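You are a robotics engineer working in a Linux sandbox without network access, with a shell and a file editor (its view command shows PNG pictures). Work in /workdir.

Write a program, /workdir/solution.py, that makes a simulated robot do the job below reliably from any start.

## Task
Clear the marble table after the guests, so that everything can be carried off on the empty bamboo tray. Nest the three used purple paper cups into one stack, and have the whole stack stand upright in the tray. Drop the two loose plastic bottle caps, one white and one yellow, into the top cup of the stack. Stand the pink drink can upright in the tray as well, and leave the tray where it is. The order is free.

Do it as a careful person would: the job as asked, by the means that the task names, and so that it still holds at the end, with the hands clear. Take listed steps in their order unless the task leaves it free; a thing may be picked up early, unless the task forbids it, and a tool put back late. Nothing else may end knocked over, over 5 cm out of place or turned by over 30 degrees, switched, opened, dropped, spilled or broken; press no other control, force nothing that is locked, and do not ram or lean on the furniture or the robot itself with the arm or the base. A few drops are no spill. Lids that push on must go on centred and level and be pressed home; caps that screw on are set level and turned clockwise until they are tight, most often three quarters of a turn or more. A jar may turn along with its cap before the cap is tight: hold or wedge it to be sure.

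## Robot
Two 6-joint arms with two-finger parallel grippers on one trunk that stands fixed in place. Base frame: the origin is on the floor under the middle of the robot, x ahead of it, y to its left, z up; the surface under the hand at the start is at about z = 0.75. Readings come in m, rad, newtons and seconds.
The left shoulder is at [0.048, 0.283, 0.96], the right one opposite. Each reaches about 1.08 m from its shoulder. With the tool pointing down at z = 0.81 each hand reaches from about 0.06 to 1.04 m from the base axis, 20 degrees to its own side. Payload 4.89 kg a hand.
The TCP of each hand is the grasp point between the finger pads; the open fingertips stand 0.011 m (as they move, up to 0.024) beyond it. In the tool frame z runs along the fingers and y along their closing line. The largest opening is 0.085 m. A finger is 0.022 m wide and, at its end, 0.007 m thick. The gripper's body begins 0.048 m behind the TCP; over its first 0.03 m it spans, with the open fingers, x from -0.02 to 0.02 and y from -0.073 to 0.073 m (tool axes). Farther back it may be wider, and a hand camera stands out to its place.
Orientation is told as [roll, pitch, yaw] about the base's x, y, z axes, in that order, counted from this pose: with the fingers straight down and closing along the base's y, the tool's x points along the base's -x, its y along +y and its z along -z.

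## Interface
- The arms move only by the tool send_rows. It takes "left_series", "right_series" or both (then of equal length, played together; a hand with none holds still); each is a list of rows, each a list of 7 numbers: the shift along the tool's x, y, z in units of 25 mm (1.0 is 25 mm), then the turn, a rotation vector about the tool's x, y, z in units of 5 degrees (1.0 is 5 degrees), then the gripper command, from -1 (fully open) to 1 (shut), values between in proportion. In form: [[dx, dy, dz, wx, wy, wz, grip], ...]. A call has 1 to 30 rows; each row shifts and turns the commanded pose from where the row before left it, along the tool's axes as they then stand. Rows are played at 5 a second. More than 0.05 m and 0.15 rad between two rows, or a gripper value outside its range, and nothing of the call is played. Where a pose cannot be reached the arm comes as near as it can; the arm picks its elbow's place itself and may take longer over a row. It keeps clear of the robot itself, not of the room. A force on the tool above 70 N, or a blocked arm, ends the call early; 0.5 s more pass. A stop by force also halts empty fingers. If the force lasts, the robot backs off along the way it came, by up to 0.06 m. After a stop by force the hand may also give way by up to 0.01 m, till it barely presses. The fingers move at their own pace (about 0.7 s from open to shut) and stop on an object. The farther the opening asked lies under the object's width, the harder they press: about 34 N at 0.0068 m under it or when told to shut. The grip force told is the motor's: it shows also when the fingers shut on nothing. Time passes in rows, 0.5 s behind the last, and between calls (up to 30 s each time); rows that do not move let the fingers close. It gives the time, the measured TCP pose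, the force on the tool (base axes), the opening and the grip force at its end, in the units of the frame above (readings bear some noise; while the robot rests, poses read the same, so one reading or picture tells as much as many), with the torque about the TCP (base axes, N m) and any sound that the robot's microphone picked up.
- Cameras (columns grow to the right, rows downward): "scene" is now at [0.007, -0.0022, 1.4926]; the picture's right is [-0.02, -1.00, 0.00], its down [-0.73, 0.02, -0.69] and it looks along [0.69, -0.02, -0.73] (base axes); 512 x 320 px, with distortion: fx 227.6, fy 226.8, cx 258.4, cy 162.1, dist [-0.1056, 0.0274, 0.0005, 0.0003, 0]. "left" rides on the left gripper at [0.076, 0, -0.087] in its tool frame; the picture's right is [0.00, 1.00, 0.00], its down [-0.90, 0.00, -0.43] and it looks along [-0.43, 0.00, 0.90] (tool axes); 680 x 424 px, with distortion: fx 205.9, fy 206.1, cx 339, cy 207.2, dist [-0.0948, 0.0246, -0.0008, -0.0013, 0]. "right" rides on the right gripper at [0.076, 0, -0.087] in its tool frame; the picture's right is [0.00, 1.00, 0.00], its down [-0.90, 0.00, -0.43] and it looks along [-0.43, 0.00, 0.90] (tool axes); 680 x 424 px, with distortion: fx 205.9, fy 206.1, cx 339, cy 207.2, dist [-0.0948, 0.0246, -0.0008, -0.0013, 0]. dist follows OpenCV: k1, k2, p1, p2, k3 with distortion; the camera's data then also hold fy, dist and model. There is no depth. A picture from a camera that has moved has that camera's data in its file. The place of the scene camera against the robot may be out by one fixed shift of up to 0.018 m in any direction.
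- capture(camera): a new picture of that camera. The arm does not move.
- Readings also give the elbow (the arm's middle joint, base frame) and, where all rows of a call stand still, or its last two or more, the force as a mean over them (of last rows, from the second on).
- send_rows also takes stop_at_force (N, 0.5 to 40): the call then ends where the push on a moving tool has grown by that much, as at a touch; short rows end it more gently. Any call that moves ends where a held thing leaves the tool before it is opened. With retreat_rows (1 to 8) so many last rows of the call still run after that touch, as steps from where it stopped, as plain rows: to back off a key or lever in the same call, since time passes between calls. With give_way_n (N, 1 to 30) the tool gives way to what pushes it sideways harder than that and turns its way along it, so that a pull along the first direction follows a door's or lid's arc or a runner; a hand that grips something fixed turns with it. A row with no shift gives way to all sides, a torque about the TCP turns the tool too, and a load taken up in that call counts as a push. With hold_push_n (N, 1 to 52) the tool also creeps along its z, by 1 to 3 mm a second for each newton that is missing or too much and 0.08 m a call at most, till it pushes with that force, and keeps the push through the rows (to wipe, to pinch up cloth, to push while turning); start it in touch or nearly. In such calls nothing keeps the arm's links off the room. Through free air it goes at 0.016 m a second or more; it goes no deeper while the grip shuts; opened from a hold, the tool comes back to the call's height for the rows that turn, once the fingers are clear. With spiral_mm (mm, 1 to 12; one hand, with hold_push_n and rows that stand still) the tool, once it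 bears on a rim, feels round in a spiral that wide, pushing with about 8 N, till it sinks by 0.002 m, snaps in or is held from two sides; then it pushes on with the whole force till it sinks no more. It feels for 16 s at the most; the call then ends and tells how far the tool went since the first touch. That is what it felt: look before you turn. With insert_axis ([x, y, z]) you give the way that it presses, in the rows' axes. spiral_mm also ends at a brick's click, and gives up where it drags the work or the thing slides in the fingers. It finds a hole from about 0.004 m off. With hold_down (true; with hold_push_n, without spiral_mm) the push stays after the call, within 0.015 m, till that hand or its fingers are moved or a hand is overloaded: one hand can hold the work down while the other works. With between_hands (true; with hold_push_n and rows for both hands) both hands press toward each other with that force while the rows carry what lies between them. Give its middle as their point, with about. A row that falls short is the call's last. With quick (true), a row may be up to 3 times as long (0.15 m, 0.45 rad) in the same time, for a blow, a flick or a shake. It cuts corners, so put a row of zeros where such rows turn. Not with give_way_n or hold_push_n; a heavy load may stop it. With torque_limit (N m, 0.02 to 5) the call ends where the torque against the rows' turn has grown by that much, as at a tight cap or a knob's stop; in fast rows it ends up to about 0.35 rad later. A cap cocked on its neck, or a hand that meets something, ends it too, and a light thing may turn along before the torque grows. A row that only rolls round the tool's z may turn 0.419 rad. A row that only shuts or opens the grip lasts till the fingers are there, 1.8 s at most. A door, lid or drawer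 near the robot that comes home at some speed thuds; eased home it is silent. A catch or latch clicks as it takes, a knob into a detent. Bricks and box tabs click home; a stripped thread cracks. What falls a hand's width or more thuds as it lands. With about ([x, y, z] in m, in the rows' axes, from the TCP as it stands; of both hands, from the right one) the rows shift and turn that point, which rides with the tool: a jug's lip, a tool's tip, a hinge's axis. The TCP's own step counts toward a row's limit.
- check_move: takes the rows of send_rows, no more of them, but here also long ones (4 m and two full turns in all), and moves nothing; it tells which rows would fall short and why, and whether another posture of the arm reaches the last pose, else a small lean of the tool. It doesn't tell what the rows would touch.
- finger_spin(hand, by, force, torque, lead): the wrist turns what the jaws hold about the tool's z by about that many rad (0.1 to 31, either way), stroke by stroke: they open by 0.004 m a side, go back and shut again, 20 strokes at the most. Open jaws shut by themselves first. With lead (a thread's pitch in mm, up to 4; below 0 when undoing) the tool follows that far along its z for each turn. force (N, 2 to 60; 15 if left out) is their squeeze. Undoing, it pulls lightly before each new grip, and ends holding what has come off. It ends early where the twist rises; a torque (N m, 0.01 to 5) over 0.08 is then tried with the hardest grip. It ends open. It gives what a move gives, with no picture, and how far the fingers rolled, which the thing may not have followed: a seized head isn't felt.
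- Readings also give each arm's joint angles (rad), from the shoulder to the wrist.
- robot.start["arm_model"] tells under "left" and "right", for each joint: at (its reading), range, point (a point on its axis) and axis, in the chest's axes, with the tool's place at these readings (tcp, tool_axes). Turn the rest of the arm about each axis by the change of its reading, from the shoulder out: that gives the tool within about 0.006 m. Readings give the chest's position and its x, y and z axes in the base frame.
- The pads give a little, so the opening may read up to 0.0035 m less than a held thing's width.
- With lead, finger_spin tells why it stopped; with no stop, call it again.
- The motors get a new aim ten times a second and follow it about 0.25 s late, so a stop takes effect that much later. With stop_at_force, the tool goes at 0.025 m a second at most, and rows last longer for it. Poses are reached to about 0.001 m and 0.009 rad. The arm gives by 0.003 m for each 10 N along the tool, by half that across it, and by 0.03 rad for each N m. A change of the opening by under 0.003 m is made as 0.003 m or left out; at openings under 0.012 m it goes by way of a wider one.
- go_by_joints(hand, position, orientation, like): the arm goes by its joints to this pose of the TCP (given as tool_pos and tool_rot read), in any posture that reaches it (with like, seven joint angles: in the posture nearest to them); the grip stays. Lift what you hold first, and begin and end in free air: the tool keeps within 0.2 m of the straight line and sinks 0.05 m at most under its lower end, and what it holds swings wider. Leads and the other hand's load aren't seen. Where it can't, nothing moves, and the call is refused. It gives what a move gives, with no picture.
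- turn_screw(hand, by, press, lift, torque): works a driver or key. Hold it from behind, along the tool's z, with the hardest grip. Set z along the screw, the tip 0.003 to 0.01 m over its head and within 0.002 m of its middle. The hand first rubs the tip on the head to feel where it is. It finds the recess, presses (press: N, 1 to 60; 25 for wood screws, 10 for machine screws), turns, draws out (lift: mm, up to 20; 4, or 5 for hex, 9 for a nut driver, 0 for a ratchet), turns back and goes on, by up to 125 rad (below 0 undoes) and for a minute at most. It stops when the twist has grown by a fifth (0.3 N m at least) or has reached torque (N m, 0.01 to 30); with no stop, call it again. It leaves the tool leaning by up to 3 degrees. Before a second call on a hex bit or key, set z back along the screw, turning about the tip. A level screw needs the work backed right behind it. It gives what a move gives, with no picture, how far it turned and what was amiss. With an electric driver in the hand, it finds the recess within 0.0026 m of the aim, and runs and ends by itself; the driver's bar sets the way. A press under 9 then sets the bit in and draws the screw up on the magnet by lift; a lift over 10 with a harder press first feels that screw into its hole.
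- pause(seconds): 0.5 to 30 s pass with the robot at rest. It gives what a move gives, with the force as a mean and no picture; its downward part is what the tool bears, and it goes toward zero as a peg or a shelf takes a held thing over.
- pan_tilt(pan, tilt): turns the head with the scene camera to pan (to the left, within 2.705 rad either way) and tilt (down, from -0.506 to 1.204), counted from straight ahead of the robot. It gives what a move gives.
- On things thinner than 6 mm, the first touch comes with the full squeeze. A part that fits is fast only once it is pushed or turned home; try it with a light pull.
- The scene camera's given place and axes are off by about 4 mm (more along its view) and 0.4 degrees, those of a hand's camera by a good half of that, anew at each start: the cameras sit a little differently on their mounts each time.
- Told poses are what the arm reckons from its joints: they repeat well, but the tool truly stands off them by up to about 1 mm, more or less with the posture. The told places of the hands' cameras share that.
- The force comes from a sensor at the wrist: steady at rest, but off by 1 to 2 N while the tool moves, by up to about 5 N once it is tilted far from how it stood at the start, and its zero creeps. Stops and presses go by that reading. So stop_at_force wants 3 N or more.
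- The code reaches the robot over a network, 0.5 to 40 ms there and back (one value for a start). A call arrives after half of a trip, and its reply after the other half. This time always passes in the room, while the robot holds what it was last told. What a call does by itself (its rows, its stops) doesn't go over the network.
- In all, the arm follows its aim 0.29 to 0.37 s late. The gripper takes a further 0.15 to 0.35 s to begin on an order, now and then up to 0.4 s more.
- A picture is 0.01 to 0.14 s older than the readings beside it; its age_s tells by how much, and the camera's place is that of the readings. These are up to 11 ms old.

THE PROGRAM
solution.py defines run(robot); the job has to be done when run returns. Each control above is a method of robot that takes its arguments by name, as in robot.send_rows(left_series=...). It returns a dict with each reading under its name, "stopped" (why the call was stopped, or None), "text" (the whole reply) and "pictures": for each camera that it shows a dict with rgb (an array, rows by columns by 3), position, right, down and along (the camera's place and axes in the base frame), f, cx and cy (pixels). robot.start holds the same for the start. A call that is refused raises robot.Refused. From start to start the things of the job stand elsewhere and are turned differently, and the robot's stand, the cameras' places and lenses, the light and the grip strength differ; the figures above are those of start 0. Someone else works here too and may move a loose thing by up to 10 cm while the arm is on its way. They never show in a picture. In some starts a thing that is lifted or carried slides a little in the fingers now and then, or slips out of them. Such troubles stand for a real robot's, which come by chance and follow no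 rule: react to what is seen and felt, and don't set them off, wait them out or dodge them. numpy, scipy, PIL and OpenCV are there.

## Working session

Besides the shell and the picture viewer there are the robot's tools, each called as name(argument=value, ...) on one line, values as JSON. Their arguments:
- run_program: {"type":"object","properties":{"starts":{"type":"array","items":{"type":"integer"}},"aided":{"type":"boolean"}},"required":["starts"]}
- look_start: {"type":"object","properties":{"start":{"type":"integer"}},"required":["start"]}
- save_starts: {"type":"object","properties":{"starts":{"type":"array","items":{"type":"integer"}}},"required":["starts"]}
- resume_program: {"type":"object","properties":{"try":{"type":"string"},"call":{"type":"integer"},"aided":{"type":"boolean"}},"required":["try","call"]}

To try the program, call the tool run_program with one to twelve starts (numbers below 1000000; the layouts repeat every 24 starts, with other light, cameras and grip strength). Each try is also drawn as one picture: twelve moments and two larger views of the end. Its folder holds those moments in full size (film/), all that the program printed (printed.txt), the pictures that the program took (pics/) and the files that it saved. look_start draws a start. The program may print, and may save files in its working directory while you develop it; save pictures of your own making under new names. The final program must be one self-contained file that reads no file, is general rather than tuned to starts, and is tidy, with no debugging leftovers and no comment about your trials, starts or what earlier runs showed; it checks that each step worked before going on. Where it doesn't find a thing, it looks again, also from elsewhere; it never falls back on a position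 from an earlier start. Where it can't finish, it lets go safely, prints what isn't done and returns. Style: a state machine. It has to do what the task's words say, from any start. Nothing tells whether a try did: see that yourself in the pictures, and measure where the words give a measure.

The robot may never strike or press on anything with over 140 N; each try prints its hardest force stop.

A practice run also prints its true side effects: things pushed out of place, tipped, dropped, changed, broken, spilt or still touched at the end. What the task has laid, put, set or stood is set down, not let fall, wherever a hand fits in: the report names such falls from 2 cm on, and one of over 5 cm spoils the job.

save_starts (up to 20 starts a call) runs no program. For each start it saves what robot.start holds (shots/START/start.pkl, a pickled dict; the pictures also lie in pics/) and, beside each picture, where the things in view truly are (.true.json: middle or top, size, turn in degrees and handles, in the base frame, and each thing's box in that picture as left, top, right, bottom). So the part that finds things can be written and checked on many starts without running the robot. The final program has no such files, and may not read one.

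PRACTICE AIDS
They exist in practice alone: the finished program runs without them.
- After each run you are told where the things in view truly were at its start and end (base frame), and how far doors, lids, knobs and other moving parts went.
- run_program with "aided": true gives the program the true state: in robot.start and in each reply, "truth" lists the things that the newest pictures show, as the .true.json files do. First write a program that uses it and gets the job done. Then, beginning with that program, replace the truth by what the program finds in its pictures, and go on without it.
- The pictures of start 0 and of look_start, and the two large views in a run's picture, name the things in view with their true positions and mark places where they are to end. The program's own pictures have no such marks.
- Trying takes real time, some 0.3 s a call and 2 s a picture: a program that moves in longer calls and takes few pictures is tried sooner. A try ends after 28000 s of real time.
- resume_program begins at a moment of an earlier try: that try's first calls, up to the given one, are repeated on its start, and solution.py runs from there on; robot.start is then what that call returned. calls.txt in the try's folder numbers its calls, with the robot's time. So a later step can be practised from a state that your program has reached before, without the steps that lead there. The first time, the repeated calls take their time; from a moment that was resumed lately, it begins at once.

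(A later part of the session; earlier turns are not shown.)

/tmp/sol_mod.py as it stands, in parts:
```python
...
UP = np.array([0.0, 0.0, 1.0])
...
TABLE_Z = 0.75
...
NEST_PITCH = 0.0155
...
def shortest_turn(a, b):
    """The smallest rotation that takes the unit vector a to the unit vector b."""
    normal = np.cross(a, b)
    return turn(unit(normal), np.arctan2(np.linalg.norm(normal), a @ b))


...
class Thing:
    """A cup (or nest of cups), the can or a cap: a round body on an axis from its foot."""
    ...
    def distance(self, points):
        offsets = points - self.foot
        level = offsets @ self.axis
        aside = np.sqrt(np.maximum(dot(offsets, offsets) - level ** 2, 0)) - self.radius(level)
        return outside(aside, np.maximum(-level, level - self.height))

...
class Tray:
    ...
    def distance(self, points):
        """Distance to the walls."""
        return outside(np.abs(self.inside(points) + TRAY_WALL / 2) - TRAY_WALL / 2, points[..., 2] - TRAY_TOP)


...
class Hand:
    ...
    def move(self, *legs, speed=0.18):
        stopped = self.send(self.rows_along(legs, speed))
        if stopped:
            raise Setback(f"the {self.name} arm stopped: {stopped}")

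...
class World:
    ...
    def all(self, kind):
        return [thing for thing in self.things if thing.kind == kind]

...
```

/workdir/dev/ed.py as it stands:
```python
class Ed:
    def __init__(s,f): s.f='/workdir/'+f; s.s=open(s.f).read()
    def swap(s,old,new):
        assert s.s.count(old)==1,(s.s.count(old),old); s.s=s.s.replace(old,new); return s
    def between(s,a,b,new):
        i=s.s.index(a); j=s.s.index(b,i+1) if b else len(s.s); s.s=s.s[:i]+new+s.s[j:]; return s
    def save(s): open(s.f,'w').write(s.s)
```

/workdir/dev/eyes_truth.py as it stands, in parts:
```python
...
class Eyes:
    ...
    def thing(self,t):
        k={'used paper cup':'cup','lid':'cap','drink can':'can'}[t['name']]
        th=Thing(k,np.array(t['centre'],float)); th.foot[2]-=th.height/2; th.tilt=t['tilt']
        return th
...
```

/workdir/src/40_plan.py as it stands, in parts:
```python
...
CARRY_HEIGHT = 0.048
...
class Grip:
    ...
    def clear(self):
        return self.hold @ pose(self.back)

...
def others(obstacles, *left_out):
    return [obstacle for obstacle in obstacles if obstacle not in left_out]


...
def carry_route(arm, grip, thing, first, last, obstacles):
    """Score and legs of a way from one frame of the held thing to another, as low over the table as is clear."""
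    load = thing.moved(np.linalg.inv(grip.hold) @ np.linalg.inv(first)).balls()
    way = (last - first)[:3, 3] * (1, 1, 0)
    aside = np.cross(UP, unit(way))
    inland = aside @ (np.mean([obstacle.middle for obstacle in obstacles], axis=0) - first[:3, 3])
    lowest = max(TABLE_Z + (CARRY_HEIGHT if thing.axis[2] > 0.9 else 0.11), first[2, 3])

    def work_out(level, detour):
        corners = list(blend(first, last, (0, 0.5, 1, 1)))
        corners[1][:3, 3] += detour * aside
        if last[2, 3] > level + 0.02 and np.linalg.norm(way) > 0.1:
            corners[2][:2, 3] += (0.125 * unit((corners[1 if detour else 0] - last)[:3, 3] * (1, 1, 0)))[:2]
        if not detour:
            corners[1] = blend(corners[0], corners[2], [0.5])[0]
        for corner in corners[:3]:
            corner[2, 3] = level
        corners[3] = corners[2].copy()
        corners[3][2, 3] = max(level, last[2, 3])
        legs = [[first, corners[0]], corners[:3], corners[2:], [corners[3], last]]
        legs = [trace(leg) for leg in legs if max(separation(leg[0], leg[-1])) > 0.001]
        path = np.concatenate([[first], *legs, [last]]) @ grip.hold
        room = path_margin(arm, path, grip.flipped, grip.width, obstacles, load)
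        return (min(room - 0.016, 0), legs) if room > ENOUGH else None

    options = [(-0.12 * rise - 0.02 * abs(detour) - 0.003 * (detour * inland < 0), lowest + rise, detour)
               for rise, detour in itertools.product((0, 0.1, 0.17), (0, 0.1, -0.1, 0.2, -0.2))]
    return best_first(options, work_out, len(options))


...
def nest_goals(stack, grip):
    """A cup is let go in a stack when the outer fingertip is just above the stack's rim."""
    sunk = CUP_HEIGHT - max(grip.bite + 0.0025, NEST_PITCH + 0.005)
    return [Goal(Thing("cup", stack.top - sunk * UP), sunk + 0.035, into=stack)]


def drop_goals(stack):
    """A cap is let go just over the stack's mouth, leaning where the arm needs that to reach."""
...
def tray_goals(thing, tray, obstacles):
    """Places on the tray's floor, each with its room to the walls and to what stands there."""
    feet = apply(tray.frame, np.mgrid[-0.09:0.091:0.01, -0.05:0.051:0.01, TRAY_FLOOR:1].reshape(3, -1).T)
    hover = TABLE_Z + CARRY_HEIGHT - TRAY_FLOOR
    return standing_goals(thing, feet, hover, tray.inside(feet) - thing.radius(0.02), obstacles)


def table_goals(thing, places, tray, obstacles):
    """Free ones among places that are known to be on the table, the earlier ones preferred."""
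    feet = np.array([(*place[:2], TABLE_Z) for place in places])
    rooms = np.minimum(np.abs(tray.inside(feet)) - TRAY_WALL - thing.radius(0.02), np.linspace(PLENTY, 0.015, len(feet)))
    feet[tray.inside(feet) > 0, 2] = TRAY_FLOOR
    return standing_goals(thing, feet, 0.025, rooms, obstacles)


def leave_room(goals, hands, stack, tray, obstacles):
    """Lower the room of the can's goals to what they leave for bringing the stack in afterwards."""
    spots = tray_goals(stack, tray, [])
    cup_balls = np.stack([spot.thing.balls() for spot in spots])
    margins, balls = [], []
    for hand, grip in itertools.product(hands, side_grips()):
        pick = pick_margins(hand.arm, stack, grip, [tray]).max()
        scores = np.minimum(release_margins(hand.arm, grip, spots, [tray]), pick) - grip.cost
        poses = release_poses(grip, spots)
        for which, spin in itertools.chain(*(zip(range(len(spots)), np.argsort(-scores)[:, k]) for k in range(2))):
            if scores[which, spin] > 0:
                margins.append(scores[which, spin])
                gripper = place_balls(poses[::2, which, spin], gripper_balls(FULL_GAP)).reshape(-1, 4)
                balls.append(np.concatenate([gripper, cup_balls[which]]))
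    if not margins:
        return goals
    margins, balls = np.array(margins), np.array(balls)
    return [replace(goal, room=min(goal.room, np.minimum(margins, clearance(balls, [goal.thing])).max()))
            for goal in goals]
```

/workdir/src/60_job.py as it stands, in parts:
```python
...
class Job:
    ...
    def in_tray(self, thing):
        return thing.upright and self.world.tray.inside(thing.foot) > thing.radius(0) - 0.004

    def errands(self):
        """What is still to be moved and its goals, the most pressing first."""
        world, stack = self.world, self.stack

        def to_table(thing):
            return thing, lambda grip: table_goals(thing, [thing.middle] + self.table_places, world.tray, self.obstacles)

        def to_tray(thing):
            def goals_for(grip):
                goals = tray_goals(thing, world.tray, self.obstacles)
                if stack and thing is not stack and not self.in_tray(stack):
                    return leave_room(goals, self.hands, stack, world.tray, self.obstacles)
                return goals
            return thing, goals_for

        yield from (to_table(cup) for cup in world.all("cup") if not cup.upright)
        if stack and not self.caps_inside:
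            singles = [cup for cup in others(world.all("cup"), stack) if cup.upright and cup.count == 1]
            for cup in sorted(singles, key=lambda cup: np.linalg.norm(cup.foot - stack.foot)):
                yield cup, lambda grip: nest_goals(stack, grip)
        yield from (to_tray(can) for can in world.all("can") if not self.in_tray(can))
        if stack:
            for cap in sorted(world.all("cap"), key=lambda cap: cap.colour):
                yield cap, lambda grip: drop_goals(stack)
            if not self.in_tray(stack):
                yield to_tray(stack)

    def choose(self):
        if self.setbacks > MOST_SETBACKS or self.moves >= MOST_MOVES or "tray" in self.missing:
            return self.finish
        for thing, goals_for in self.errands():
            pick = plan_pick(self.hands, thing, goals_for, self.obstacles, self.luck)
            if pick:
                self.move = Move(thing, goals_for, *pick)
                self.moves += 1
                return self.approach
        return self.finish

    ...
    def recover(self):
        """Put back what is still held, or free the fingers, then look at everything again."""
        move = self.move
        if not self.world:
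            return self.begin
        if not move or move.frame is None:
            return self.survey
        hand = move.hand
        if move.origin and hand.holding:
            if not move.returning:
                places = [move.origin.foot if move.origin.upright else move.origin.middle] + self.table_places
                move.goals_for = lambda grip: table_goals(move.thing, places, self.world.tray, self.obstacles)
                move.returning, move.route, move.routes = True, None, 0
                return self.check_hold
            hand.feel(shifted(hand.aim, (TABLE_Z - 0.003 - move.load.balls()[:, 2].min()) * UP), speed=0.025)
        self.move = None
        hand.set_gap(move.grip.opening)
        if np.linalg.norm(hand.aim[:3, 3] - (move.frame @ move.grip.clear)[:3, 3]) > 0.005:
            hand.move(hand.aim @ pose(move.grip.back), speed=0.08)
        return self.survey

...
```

View /workdir/v/a.png

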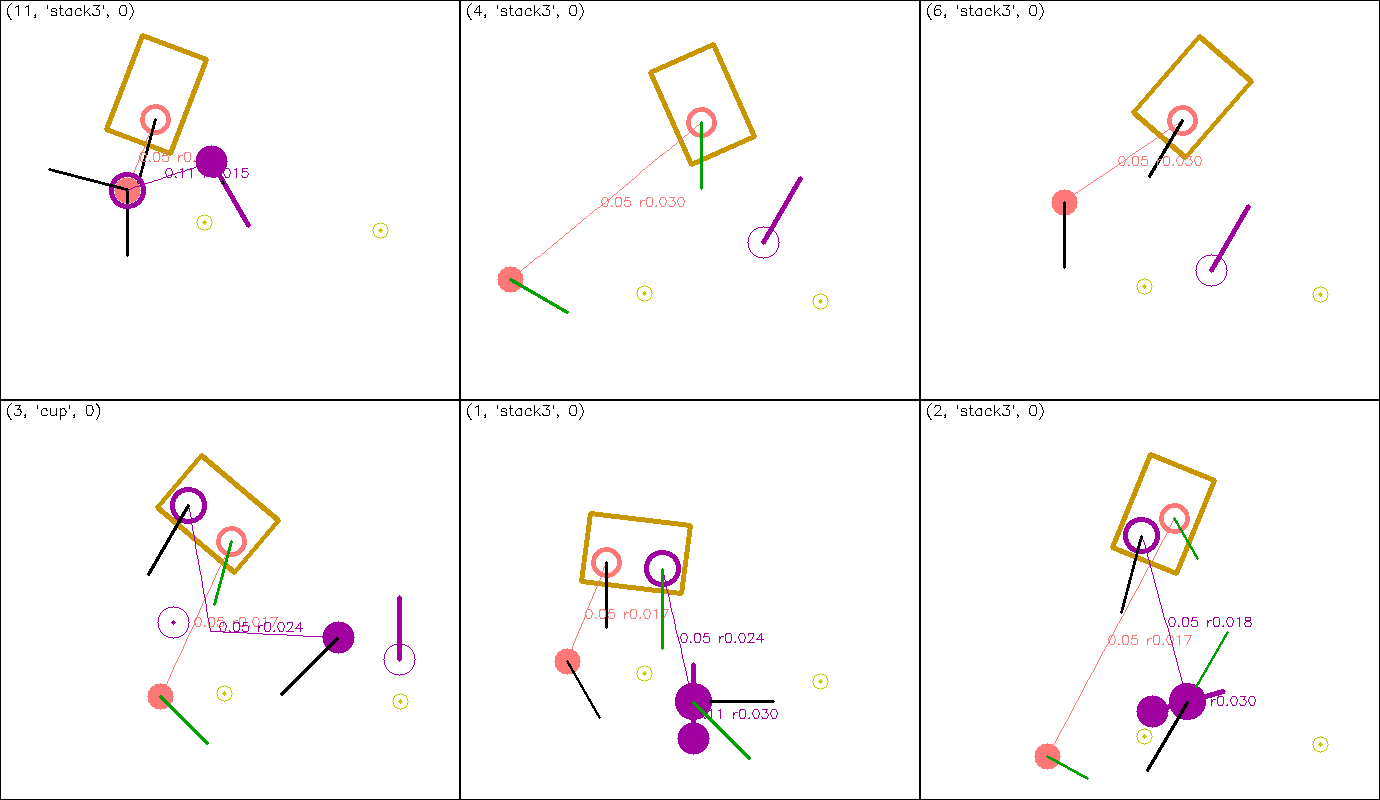

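```bash
cd /workdir && python - <<'E'
import sys; sys.path.insert(0,'dev')
from ed import Ed
e=Ed('src/40_plan.py')
e.swap('''    """Score and legs of a way from one frame of the held thing to another, as low over the table as is clear."""
''','''    """Score and legs of a way from one frame of the held thing to another, as low over the table as is clear.

    A thing that lies is first turned about the vertical, and stood up after that.
    """
''')
e.swap('''    lowest = max(TABLE_Z + (CARRY_HEIGHT if thing.axis[2] > 0.9 else 0.11), first[2, 3])
''','''    lying = thing.axis[2] < 0.9
    lowest = max(TABLE_Z + (0.1 if lying else CARRY_HEIGHT), first[2, 3])
''')
e.swap('''        for corner in corners[:3]:
''','''        if lying:
            corners[1][:3, :3] = last[:3, :3] @ first[:3, :3].T @ shortest_turn(UP, thing.axis) @ first[:3, :3]
        for corner in corners[:3]:
''')
e.between("def leave_room(","    cup_balls",'''def leave_room(goals, hands, place, tray):
    """Lower the room of the can's goals to what they leave for bringing the stack in from a place afterwards."""
    stack = Thing("cup", np.r_[place[:2], TABLE_Z], extra=2 * NEST_PITCH)
    spots = tray_goals(stack, tray, [])
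''')
e.save()
e=Ed('src/60_job.py')
e.between("    def errands(self):","    def choose(self):",'''    def to_table(self, thing, places):
        return thing, lambda grip: table_goals(thing, places, self.world.tray, self.obstacles)

    def to_tray(self, thing):
        def goals_for(grip):
            goals = tray_goals(thing, self.world.tray, self.obstacles)
            waiting = [cup for cup in self.world.all("cup") if not self.in_tray(cup)]
            if thing.kind == "can" and waiting:
                return leave_room(goals, self.hands, (self.stack or waiting[0]).middle, self.world.tray)
            return goals
        return thing, goals_for

    def errands(self):
        """What is still to be moved and its goals, the most pressing first. The last ones only make room."""
        world, stack = self.world, self.stack
        for cup in world.all("cup"):
            if not cup.upright:
                yield self.to_table(cup, [cup.middle] + self.table_places)
        if stack and not self.caps_inside:
            singles = [cup for cup in others(world.all("cup"), stack) if cup.upright and cup.count == 1]
            for cup in sorted(singles, key=lambda cup: np.linalg.norm(cup.foot - stack.foot)):
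                yield cup, lambda grip: nest_goals(stack, grip)
        yield from (self.to_tray(can) for can in world.all("can") if not self.in_tray(can))
        if not stack:
            return
        for cap in sorted(world.all("cap"), key=lambda cap: cap.colour):
            yield cap, lambda grip: drop_goals(stack)
        if stack.count > 1 and not self.in_tray(stack):
            yield self.to_tray(stack)
            self.setbacks += 4
            yield from (self.to_tray(can) for can in world.all("can") if self.setbacks % 8 < 4)
            yield self.to_table(stack, [place for place in self.table_places if stack.distance(place) > 0.05])

''')
e.swap('''                move.goals_for = lambda grip: table_goals(move.thing, places, self.world.tray, self.obstacles)
''','''                move.goals_for = self.to_table(move.thing, places)[1]
''')
e.save()
E
cd dev; time V=1 python ksim.py stack3,stack2,cup,can 1 | cut -c1-420
```

```text
(4, 'stack3', 0) ['Not done: the white cap is not in the top cup; the yellow cap is not in the top cup; a cup does not stand in the tray'] {}  tight 0.028 arms 0.18 [('cup', 3, [0.72, -0.15], [0.9, -0.5, 0.1]), ('tray', [0.99, 0.04], 24), ('white', 1, [0.5, -0.25], ''), ('yellow', 1, [0.52, 0.19], ''), ('can', 1, [0.55, 0.52], '')]
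(6, 'stack3', 0) ['Not done: the white cap is not in the top cup; the yellow cap is not in the top cup; a cup does not stand in the tray'] {}  tight 0.030 arms 0.36 [('cup', 3, [0.65, -0.12], [0.9, -0.5, 0.1]), ('tray', [1.01, -0.03], 139), ('white', 1, [0.52, -0.35], ''), ('yellow', 1, [0.54, 0.09], ''), ('can', 1, [0.74, 0.29], '')]
(4, 'stack2', 0) ['Not done: the cups are not in one stack; a cup does not stand in the tray'] {'cup': np.float64(0.2)}  tight 0.016 arms 0.18 [('cup', 1, [0.69, -0.29], ''), ('cup', 2, [0.72, -0.15], [0.9, -0.5, 0.1]), ('tray', [0.99, 0.04], 24), ('white', 1, [0.5, -0.25], ''), ('yellow', 1, [0.52, 0.19], ''), ('can', 1, [0.55, 0.52], '')]
(6, 'stack2', 0) ['Not done: the cups are not in one stack; a cup does not stand in the tray'] {}  tight 0.015 arms 0.36 [('cup', 1, [0.66, -0.31], ''), ('cup', 2, [0.65, -0.12], [0.9, -0.5, 0.1]), ('tray', [1.01, -0.03], 139), ('white', 1, [0.52, -0.35], ''), ('yellow', 1, [0.54, 0.09], ''), ('can', 1, [0.74, 0.29], '')]
(9, 'stack2', 0) ['Not done: the cups are not in one stack; a cup does not stand in the tray'] {}  tight 0.016 arms 0.23 [('cup', 1, [0.73, -0.32], ''), ('cup', 2, [0.71, -0.11], [0.9, 0.5, 0.1]), ('tray', [1.01, 0.04], -84), ('white', 1, [0.59, -0.35], ''), ('yellow', 1, [0.61, 0.09], ''), ('can', 1, [0.65, 0.29], '')]
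(11, 'stack2', 0) ['Not done: the cups are not in one stack; a cup does not stand in the tray'] {}  tight 0.016 arms 0.28 [('cup', 2, [0.77, 0.08], [-0.9, -0.5, 0.1]), ('cup', 1, [0.8, -0.33], ''), ('tray', [1.01, 0.26], 159), ('white', 1, [0.68, -0.3], ''), ('yellow', 1, [0.7, 0.14], ''), ('can', 1, [0.78, 0.33], '')]
(13, 'stack2', 0) ['Not done: the cups are not in one stack; a cup does not stand in the tray'] {}  tight 0.016 arms 0.18 [('cup', 1, [0.71, 0.17], ''), ('cup', 2, [0.71, -0.08], [1.0, 0.3, 0.1]), ('tray', [0.9, 0.19], 81), ('white', 1, [0.5, -0.3], ''), ('yellow', 1, [0.52, 0.14], ''), ('can', 1, [0.59, 0.47], '')]
(3, 'cup', 0) ['Not done: the cups are not in one stack; a cup does not stand in the tray'] {}  tight 0.016 arms 0.34 [('cup', 1, [0.69, 0.22], ''), ('cup', 1, [0.68, -0.35], [1.0, 0.0, 0.1]), ('cup', 1, [0.66, -0.2], ''), ('tray', [0.96, 0.1], 50), ('white', 1, [0.5, -0.35], ''), ('yellow', 1, [0.52, 0.09], ''), ('can', 1, [0.51, 0.25], '')]
(0, 'can', 0) ['Not done: a can does not stand in the tray'] {}  tight 0.016 arms 0.36 [('cup', 1, [0.68, 0.08], ''), ('cup', 1, [0.64, -0.32], ''), ('cup', 1, [0.56, -0.11], ''), ('tray', [0.97, 0.09], -34), ('white', 1, [0.54, -0.36], ''), ('yellow', 1, [0.56, 0.08], ''), ('can', 1, [0.7, 0.18], [-0.7, 0.7, 0.0])]
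(5, 'can', 0) ['Not done: a can does not stand in the tray'] {}  tight 0.016 arms 0.15 [('cup', 1, [0.56, 0.11], ''), ('cup', 1, [0.54, -0.24], ''), ('cup', 1, [0.62, -0.07], ''), ('tray', [1.01, -0.05], 128), ('white', 1, [0.44, -0.31], ''), ('yellow', 1, [0.46, 0.13], ''), ('can', 1, [0.64, 0.21], [-1.0, 0.3, 0.0])]
(6, 'can', 0) ['Not done: a can does not stand in the tray'] {}  tight 0.016 arms 0.36 [('cup', 1, [0.71, 0.12], ''), ('cup', 1, [0.66, -0.31], ''), ('cup', 1, [0.69, -0.09], ''), ('tray', [1.01, -0.03], 139), ('white', 1, [0.52, -0.35], ''), ('yellow', 1, [0.54, 0.09], ''), ('can', 1, [0.68, 0.27], [0.9, -0.5, 0.0])]
(8, 'can', 0) ['Not done: a can does not stand in the tray'] {}  tight 0.016 arms 0.36 [('cup', 1, [0.77, 0.3], ''), ('cup', 1, [0.64, -0.1], ''), ('cup', 1, [0.77, 0.06], ''), ('tray', [1.05, 0.12], -149), ('white', 1, [0.55, -0.25], ''), ('yellow', 1, [0.57, 0.19], ''), ('can', 1, [0.6, 0.34], [-0.3, 1.0, 0.0])]
(9, 'can', 0) ['Not done: a can does not stand in the tray'] {}  tight 0.016 arms 0.23 [('cup', 1, [0.78, 0.09], ''), ('cup', 1, [0.73, -0.32], ''), ('cup', 1, [0.64, -0.07], ''), ('tray', [1.01, 0.04], -84), ('white', 1, [0.59, -0.35], ''), ('yellow', 1, [0.61, 0.09], ''), ('can', 1, [0.7, 0.24], [0.9, 0.5, 0.0])]
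(11, 'can', 0) ['Done.'] {'can': np.float64(0.2)}  tight 0.016 arms 0.33 
(14, 'can', 0) ['Not done: a can does not stand in the tray'] {}  tight 0.016 arms 0.28 [('cup', 1, [0.72, 0.26], ''), ('cup', 1, [0.57, -0.26], ''), ('cup', 1, [0.72, -0.14], ''), ('tray', [1.01, 0.03], -74), ('white', 1, [0.54, -0.38], ''), ('yellow', 1, [0.56, 0.06], ''), ('can', 1, [0.61, 0.15], [0.9, 0.5, 0.0])]
(15, 'can', 0) ['Not done: a can does not stand in the tray'] {}  tight 0.014 arms 0.29 [('cup', 1, [0.65, -0.01], ''), ('cup', 1, [0.74, -0.29], ''), ('cup', 1, [0.78, -0.11], ''), ('tray', [1.04, 0.12], -120), ('white', 1, [0.59, -0.35], ''), ('yellow', 1, [0.61, 0.09], ''), ('can', 1, [0.71, 0.14], [0.3, 1.0, 0.0])]
(17, 'can', 0) ['Not done: a can does not stand in the tray'] {}  tight 0.016 arms 0.26 [('cup', 1, [0.66, 0.17], ''), ('cup', 1, [0.59, -0.22], ''), ('cup', 1, [0.61, -0.07], ''), ('tray', [0.97, 0.05], -180), ('white', 1, [0.49, -0.3], ''), ('yellow', 1, [0.51, 0.14], ''), ('can', 1, [0.58, 0.28], [-0.9, 0.5, 0.0])]
(19, 'can', 0) ['Not done: a can does not stand in the tray'] {}  tight 0.016 arms 0.21 [('cup', 1, [0.77, 0.26], ''), ('cup', 1, [0.7, -0.3], ''), ('cup', 1, [0.72, -0.1], ''), ('tray', [1.06, -0.01], 38), ('white', 1, [0.59, -0.36], ''), ('yellow', 1, [0.61, 0.08], ''), ('can', 1, [0.77, 0.06], [0.0, 1.0, 0.0])]
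(21, 'can', 0) ['Not done: a can does not stand in the tray'] {}  tight 0.016 arms 0.36 [('cup', 1, [0.64, 0.09], ''), ('cup', 1, [0.63, -0.35], ''), ('cup', 1, [0.64, -0.12], ''), ('tray', [1.06, 0.28], -109), ('white', 1, [0.54, -0.24], ''), ('yellow', 1, [0.56, 0.2], ''), ('can', 1, [0.6, 0.34], [-1.0, 0.3, 0.0])]
96 done 78 cpu 5.0
real	4m2.106s
user	7m33.741s
sys	0m22.643s
```

```bash
cd /workdir && wc -l src/*.py && cat src/10_geometry.py src/20_arm.py src/30_hand.py
```

```text
  203 src/10_geometry.py
   98 src/20_arm.py
  107 src/30_hand.py
  327 src/40_plan.py
  353 src/50_outline.py
  192 src/55_finding.py
  395 src/60_job.py
 1675 total
import itertools
from dataclasses import dataclass, field, replace

import cv2
import numpy as np
from scipy.spatial.transform import Rotation

HANDS = ("left", "right")
UP = np.array([0.0, 0.0, 1.0])
TOOL_DOWN = np.diag([-1.0, 1.0, -1.0])
FULL_GAP = 0.085

# Sizes of the things, in metres.
TABLE_Z = 0.75
CUP_HEIGHT, CUP_FOOT, CUP_MOUTH, CUP_RIM = 0.155, 0.0295, 0.044, 0.0465
NEST_PITCH = 0.0155
CAN_HEIGHT, CAN_RADIUS = 0.115, 0.033
CAP_HEIGHT, CAP_RADIUS = 0.015, 0.0205
TRAY_INNER, TRAY_WALL = np.array([0.126, 0.086]), 0.012
TRAY_FLOOR, TRAY_TOP = TABLE_Z + 0.006, TABLE_Z + 0.027


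# --------------------------------------------------------------------------- geometry

def unit(v):
    return v / np.maximum(np.linalg.norm(v, axis=-1, keepdims=True), 1e-12)


def dot(a, b):
    return np.sum(a * b, axis=-1)


def cross(a, b):
    return a[..., [1, 2, 0]] * b[..., [2, 0, 1]] - a[..., [2, 0, 1]] * b[..., [1, 2, 0]]


def wrap(angle):
    return (angle + np.pi) % (2 * np.pi) - np.pi


def turn(axis, angle):
    """Rotation matrices about an axis, for one angle or an array of them."""
    vectors = np.asarray(angle, float)[..., None] * np.asarray(axis, float)
    return Rotation.from_rotvec(vectors.reshape(-1, 3)).as_matrix().reshape(vectors.shape + (3,))


def shortest_turn(a, b):
    """The smallest rotation that takes the unit vector a to the unit vector b."""
    normal = np.cross(a, b)
    return turn(unit(normal), np.arctan2(np.linalg.norm(normal), a @ b))


def pose(position=(0, 0, 0), rotation=np.eye(3)):
    """Homogeneous transforms; leading axes broadcast."""
    position, rotation = np.asarray(position, float), np.asarray(rotation, float)
    out = np.zeros(np.broadcast_shapes(position.shape[:-1], rotation.shape[:-2]) + (4, 4))
    out[..., :3, :3], out[..., :3, 3], out[..., 3, 3] = rotation, position, 1.0
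    return out


def shifted(poses, offset):
    return pose(offset) @ poses


def apply(transform, points):
    return points @ np.swapaxes(transform[..., :3, :3], -1, -2) + transform[..., None, :3, 3]


def tool_axes(heading=0.0, pitch=0.0, roll=0.0):
    """Tool pointing down, rolled about its x, pitched forward, then headed round the vertical."""
    return turn(UP, heading) @ turn((0, -1, 0), pitch) @ turn((1, 0, 0), roll) @ TOOL_DOWN


def blend(a, b, shares):
    """Poses on the straight way from a to b."""
    shares = np.asarray(shares, float)[:, None]
    twist = Rotation.from_matrix(b[:3, :3] @ a[:3, :3].T).as_rotvec()
    return pose(a[:3, 3] + shares * (b[:3, 3] - a[:3, 3]),
                Rotation.from_rotvec(shares * twist).as_matrix() @ a[:3, :3])


def separation(a, b):
    """Distance and angle between poses."""
    cosine = (np.sum(a[..., :3, :3] * b[..., :3, :3], axis=(-1, -2)) - 1) / 2
    return np.linalg.norm(a[..., :3, 3] - b[..., :3, 3], axis=-1), np.arccos(np.clip(cosine, -1, 1))


def trace(corners, step=0.02, angle_step=0.1):
    """Closely spaced poses along straight ways through the corners, the first one included."""
    parts = [corners[0][None]]
    for a, b in zip(corners, corners[1:]):
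        distance, angle = separation(a, b)
        count = int(max(distance / step, angle / angle_step)) + 1
        parts.append(blend(a, b, np.arange(1, count + 1) / count))
    return np.concatenate(parts)


def fingertip(gap):
    """How far the fingertips stand beyond the TCP at an opening."""
    return 0.011 + 0.057 * (np.sqrt(1 - (gap / 0.114 - 0.096) ** 2) - 0.760)


# --------------------------------------------------------------------------- things

@dataclass(eq=False)
class Thing:
    """A cup (or nest of cups), the can or a cap: a round body on an axis from its foot."""
    kind: str
    foot: np.ndarray
    axis: np.ndarray = field(default_factory=UP.copy)
    extra: float = 0.0
    colour: str = ""

    @property
    def sort(self):
        return self.colour or self.kind

    @property
    def count(self):
        """Cups in the nest; `extra` is the height that the inner ones add."""
        return 1 + int(self.extra > 0.45 * NEST_PITCH) + int(self.extra > 1.43 * NEST_PITCH)

    @property
    def height(self):
        return {"cup": CUP_HEIGHT, "can": CAN_HEIGHT, "cap": CAP_HEIGHT}[self.kind] + self.extra

    @property
    def top(self):
        return self.foot + self.height * self.axis

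    @property
    def middle(self):
        return self.foot + self.height / 2 * self.axis

    @property
    def upright(self):
        return self.axis[2] > 0.97

    def radius(self, level):
        if self.kind == "cup":
            return np.interp(level, (0, CUP_HEIGHT), (CUP_FOOT, CUP_RIM))
        return np.full(np.shape(level), CAN_RADIUS if self.kind == "can" else CAP_RADIUS)

    def moved(self, transform):
        return replace(self, foot=apply(transform, self.foot[None])[0], axis=transform[:3, :3] @ self.axis)

    def distance(self, points):
        offsets = points - self.foot
        level = offsets @ self.axis
        aside = np.sqrt(np.maximum(dot(offsets, offsets) - level ** 2, 0)) - self.radius(level)
        return outside(aside, np.maximum(-level, level - self.height))

    def balls(self):
        """Rows of x, y, z, radius that cover the surface."""
        levels = np.linspace(0.004, self.height - 0.004, 2 + int(self.height / 0.04))
        points = [ring(self.foot + h * self.axis, self.axis, self.radius(h) - 0.003, 10) for h in levels]
        return np.pad(np.concatenate(points), ((0, 0), (0, 1)), constant_values=0.004)


@dataclass(eq=False)
class Tray:
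    centre: np.ndarray
    yaw: float

    @property
    def frame(self):
        return pose((*self.centre, 0), turn(UP, self.yaw))

    @property
    def middle(self):
        return np.r_[self.centre, TRAY_FLOOR]

    def moved(self, transform):
        frame = transform @ self.frame
        return Tray(frame[:2, 3], np.arctan2(frame[1, 0], frame[0, 0]))

    def inside(self, points):
        """How far points are inside the walls, seen from above; negative outside."""
        local = (points[..., :2] - self.centre) @ turn(UP, self.yaw)[:2, :2]
        beyond = np.abs(local) - TRAY_INNER
        return -outside(beyond[..., 0], beyond[..., 1])

    def distance(self, points):
        """Distance to the walls."""
        return outside(np.abs(self.inside(points) + TRAY_WALL / 2) - TRAY_WALL / 2, points[..., 2] - TRAY_TOP)


def outside(a, b):
    """Signed distance to the region where both a and b are negative."""
    return np.hypot(np.maximum(a, 0), np.maximum(b, 0)) + np.minimum(np.maximum(a, b), 0)


def across(axis):
    """Two unit vectors square to an axis and to each other."""
    first = unit(cross(axis, np.array([0.48, 0.64, 0.6])))
    return first, cross(axis, first)


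def ring(centre, axis, radius, count):
    first, second = across(axis)
    angles = np.arange(count)[:, None] * 2 * np.pi / count
    return centre + radius * (np.cos(angles) * first + np.sin(angles) * second)


# --------------------------------------------------------------------------- arm model

def gripper_balls(gap):
    """Rows of x, y, z, radius in the tool frame that cover gripper, camera and the last wrist link."""
    tip, half = fingertip(gap), gap / 2
    balls = [(0, 0, z, 0.046) for z in (-0.265, -0.2, -0.15)]
    balls += [(0, 0, -0.105, 0.042), (0, 0, -0.07, 0.028), (0.045, 0, -0.11, 0.025), (0.078, 0, -0.1, 0.028)]
    for side in (-1, 1):
        balls += [(x, side * (half + 0.004), tip - back, 0.006) for x in (-0.006, 0.006) for back in (0.006, 0.018)]
        balls += [(0, side * (half + 0.010), tip - 0.036, 0.016), (0, side * (half + 0.012), tip - 0.058, 0.021),
                  (0, side * 0.046, -0.078, 0.026)]
    return np.array(balls)


class Arm:
    """Closed-form kinematics of one arm, elbow up.

    The wrist has two postures. In the plain one the hand works from above. In the flipped one it
    points forward with wrist and camera above it, so that it can grip low from the side.
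    """

    def __init__(self, name, start):
        model = start["arm_model"][name]
        used = [0, 1, 3, 4, 5, 6]
        points, axes = np.array(model["point"])[used], np.array(model["axis"])[used]
        self.name = name
        self.side = np.sign(axes[0, 2])
        self.base = points[0] + start["chest position"]
        self.limits = np.array(model["range"])[used]
        self.upper = np.linalg.norm(np.cross(points[2] - points[1], axes[1]))
        self.fore = np.linalg.norm(np.cross(points[3] - points[2], axes[1]))
        self.offset = abs((points[4] - points[0]) @ axes[1])
        self.wrist = abs((points[5] - points[4]) @ axes[4])
        self.hand = abs((np.array(model["tcp"]) - points[4]) @ axes[5])

    def bearing(self, points):
        """Heading of the arm's plane when its wrist is over the points."""
        offsets = points - self.base
        distance = np.maximum(np.hypot(offsets[..., 0], offsets[..., 1]), self.offset)
        return np.arctan2(offsets[..., 1], offsets[..., 0]) - self.side * np.arcsin(self.offset / distance)

    def plane(self, bearing):
        """The level directions out along the arm's plane and from it toward the robot's middle."""
        out = np.stack([np.cos(bearing), np.sin(bearing), np.zeros_like(bearing)], -1)
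        return out, self.side * np.cross(UP, out)

    def upper_balls(self, joints):
        """Balls that cover upper arm and elbow."""
        out, inward = self.plane(self.side * joints[0])
        elbow = self.base + self.upper * (np.sin(joints[1]) * out + np.cos(joints[1]) * UP)
        centres = np.r_[np.linspace(self.base, elbow, 7) + self.offset * inward, [elbow, elbow + 0.06 * inward]]
        return np.c_[centres, np.full(len(centres), 0.075)]

    def solve(self, poses, flipped=False):
        """Joint angles, the reach that is to spare, and balls that cover forearm and wrist."""
        x_axis, z_axis = poses[..., :3, 0], poses[..., :3, 2]
        centre = poses[..., :3, 3] - self.hand * z_axis
        bearing = self.bearing(centre)
        out, inward = self.plane(bearing)
        sign = -1.0 if flipped else 1.0
        swing = sign * np.arccos(np.clip(dot(inward, z_axis), -1, 1))
        lean = np.arctan2(-sign * dot(z_axis, out), -sign * z_axis[..., 2])
        link = np.cos(lean)[..., None] * out - np.sin(lean)[..., None] * UP
        knuckle = centre - self.wrist * link
        far, high = dot(knuckle - self.base, out), knuckle[..., 2] - self.base[2]
        span = np.hypot(far, high)
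        elbow = np.arccos(np.clip((span ** 2 - self.upper ** 2 - self.fore ** 2) / (2 * self.upper * self.fore), -1, 1))
        shoulder = np.arctan2(far, high) - np.arctan2(self.fore * np.sin(elbow), self.upper + self.fore * np.cos(elbow))
        centred = self.limits[3].mean()
        nod = centred + wrap(shoulder + elbow - lean - centred)
        roll = self.side * np.arctan2(dot(np.cross(x_axis, link), z_axis), -dot(link, x_axis))
        joints = np.stack([self.side * bearing, shoulder, elbow, nod, swing, roll], -1)

        elbow_at = self.base + self.upper * (np.sin(shoulder)[..., None] * out + np.cos(shoulder)[..., None] * UP)
        fore_end = knuckle - self.offset * inward
        centres = [elbow_at + share * (fore_end - elbow_at) for share in (0.4, 0.55, 0.7, 0.85)]
        centres += [fore_end - 0.015 * inward, fore_end + 0.06 * inward, knuckle - 0.02 * link, knuckle + 0.04 * link]
        centres = np.stack(centres, -2)
        balls = np.concatenate([centres, np.full(centres.shape[:-1] + (1,), 0.048)], -1)
        return joints, self.upper + self.fore - span, balls

    def forward(self, joints):
        """Tool poses for joint angles."""
        base, shoulder, elbow, nod, swing, roll = np.moveaxis(joints, -1, 0)
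        out, inward = self.plane(self.side * base)

        def in_plane(angle):
            return np.sin(angle)[..., None] * out + np.cos(angle)[..., None] * UP

        lean = shoulder + elbow - nod
        link = in_plane(lean + np.pi / 2)
        z_axis = np.cos(swing)[..., None] * inward - np.sin(swing)[..., None] * in_plane(lean)
        x_axis = -np.cos(roll)[..., None] * link - np.sin(self.side * roll)[..., None] * np.cross(z_axis, link)
        position = (self.base + self.upper * in_plane(shoulder) + self.fore * in_plane(shoulder + elbow)
                    + self.offset * inward + self.wrist * link + self.hand * z_axis)
        return pose(position, np.stack([x_axis, np.cross(z_axis, x_axis), z_axis], -1))


# --------------------------------------------------------------------------- driving the robot

class Setback(Exception):
    """A step did not go as planned; the state machine looks again and carries on from there."""


class Hand:
    """One arm with its gripper. `readings` is shared by both hands and always holds the newest reply."""

    def __init__(self, robot, name, readings):
        self.robot, self.name, self.readings = robot, name, readings
        self.arm = Arm(name, robot.start)
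        self.aim = self.pose
        self.opening = FULL_GAP

    def read(self, key):
        return self.readings[f"{self.name}_{key}"]

    @property
    def pose(self):
        return pose(self.read("tool_pos"), Rotation.from_euler("xyz", self.read("tool_rot")).as_matrix() @ TOOL_DOWN)

    @property
    def joints(self):
        return np.array(self.read("joint angles"))[[0, 1, 3, 4, 5, 6]]

    @property
    def flipped(self):
        return bool(self.joints[4] < 0)

    @property
    def gap(self):
        return self.read("finger_gap")

    @property
    def holding(self):
        return self.gap > self.opening + 0.003

    @property
    def balls(self):
        """Rows of x, y, z, radius that cover the arm from shoulder to fingertips."""
        return np.r_[self.arm.upper_balls(self.joints), self.arm.solve(self.pose, self.flipped)[2],
                     place_balls(self.pose, gripper_balls(self.gap))]

    def send(self, steps, **options):
        """Play relative poses; returns why the robot stopped early, or None."""
        grip = float(np.clip(1 - 2 * self.opening / FULL_GAP, -1, 1))
        for first in range(0, len(steps), 30):
            part = np.array(steps[first:first + 30])
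            turns = Rotation.from_matrix(part[:, :3, :3]).as_rotvec(degrees=True)
            rows = np.c_[part[:, :3, 3] / 0.025, turns / 5, np.full(len(part), grip)]
            reply = self.robot.send_rows(**{f"{self.name}_series": rows.tolist()}, **options)
            self.readings.update(reply)
            for step in part:
                self.aim = self.aim @ step
            distance, angle = separation(self.aim, self.pose)
            if reply["stopped"] or distance > 0.015 or angle > 0.1:
                self.aim = self.pose
                return reply["stopped"] or "the arm fell short"
        return None

    def rows_along(self, legs, speed):
        """Relative poses that ease in and out of each leg: a pose to go straight to, or a path."""
        poses = [self.aim]
        for leg in legs:
            path = np.concatenate([poses[-1][None], np.reshape(leg, (-1, 4, 4))])
            distance, angle = separation(path[:-1], path[1:])
            progress = np.r_[0, np.cumsum(np.maximum(distance / (0.2 * speed), angle / 0.11) + 1e-9)]
            count = int(progress[-1]) + (3 if progress[-1] > 0.5 else 1)
            pace = np.minimum(np.minimum(np.arange(1, count + 1), np.arange(count, 0, -1)), 3)
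            for place in np.interp(np.cumsum(pace) / pace.sum() * progress[-1], progress, np.arange(len(path))):
                index = min(int(place), len(path) - 2)
                poses.append(blend(path[index], path[index + 1], [place - index])[0])
        return [np.linalg.inv(a) @ b for a, b in zip(poses, poses[1:])]

    def move(self, *legs, speed=0.18):
        stopped = self.send(self.rows_along(legs, speed))
        if stopped:
            raise Setback(f"the {self.name} arm stopped: {stopped}")

    def feel(self, goal, speed, force=4.0):
        """Creep toward a pose; returns whether something was touched on the way."""
        count = int(separation(self.aim, goal)[0] / (0.2 * speed)) + 1
        poses = blend(self.aim, goal, np.arange(count + 1) / count)
        stopped = self.send([np.linalg.inv(a) @ b for a, b in zip(poses, poses[1:])], stop_at_force=force)
        if stopped and "force" not in stopped:
            raise Setback(f"the {self.name} arm stopped: {stopped}")
        return bool(stopped)

    def set_gap(self, opening):
        self.opening = opening
        self.send([np.eye(4)])

    def go_by_joints(self, goal, flipped):
        joints = self.arm.solve(goal, flipped)[0]
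        angles = Rotation.from_matrix(goal[:3, :3] @ TOOL_DOWN).as_euler("xyz")
        try:
            reply = self.robot.go_by_joints(hand=self.name, position=goal[:3, 3].tolist(), orientation=angles.tolist(),
                                            like=np.insert(joints, 2, 0.0).tolist())
        except self.robot.Refused as refusal:
            raise Setback(f"the {self.name} arm cannot change its posture: {refusal}")
        self.readings.update(reply)
        self.aim = self.pose
        if reply["stopped"] or self.flipped != flipped:
            raise Setback(f"the {self.name} arm did not reach its new posture")
```

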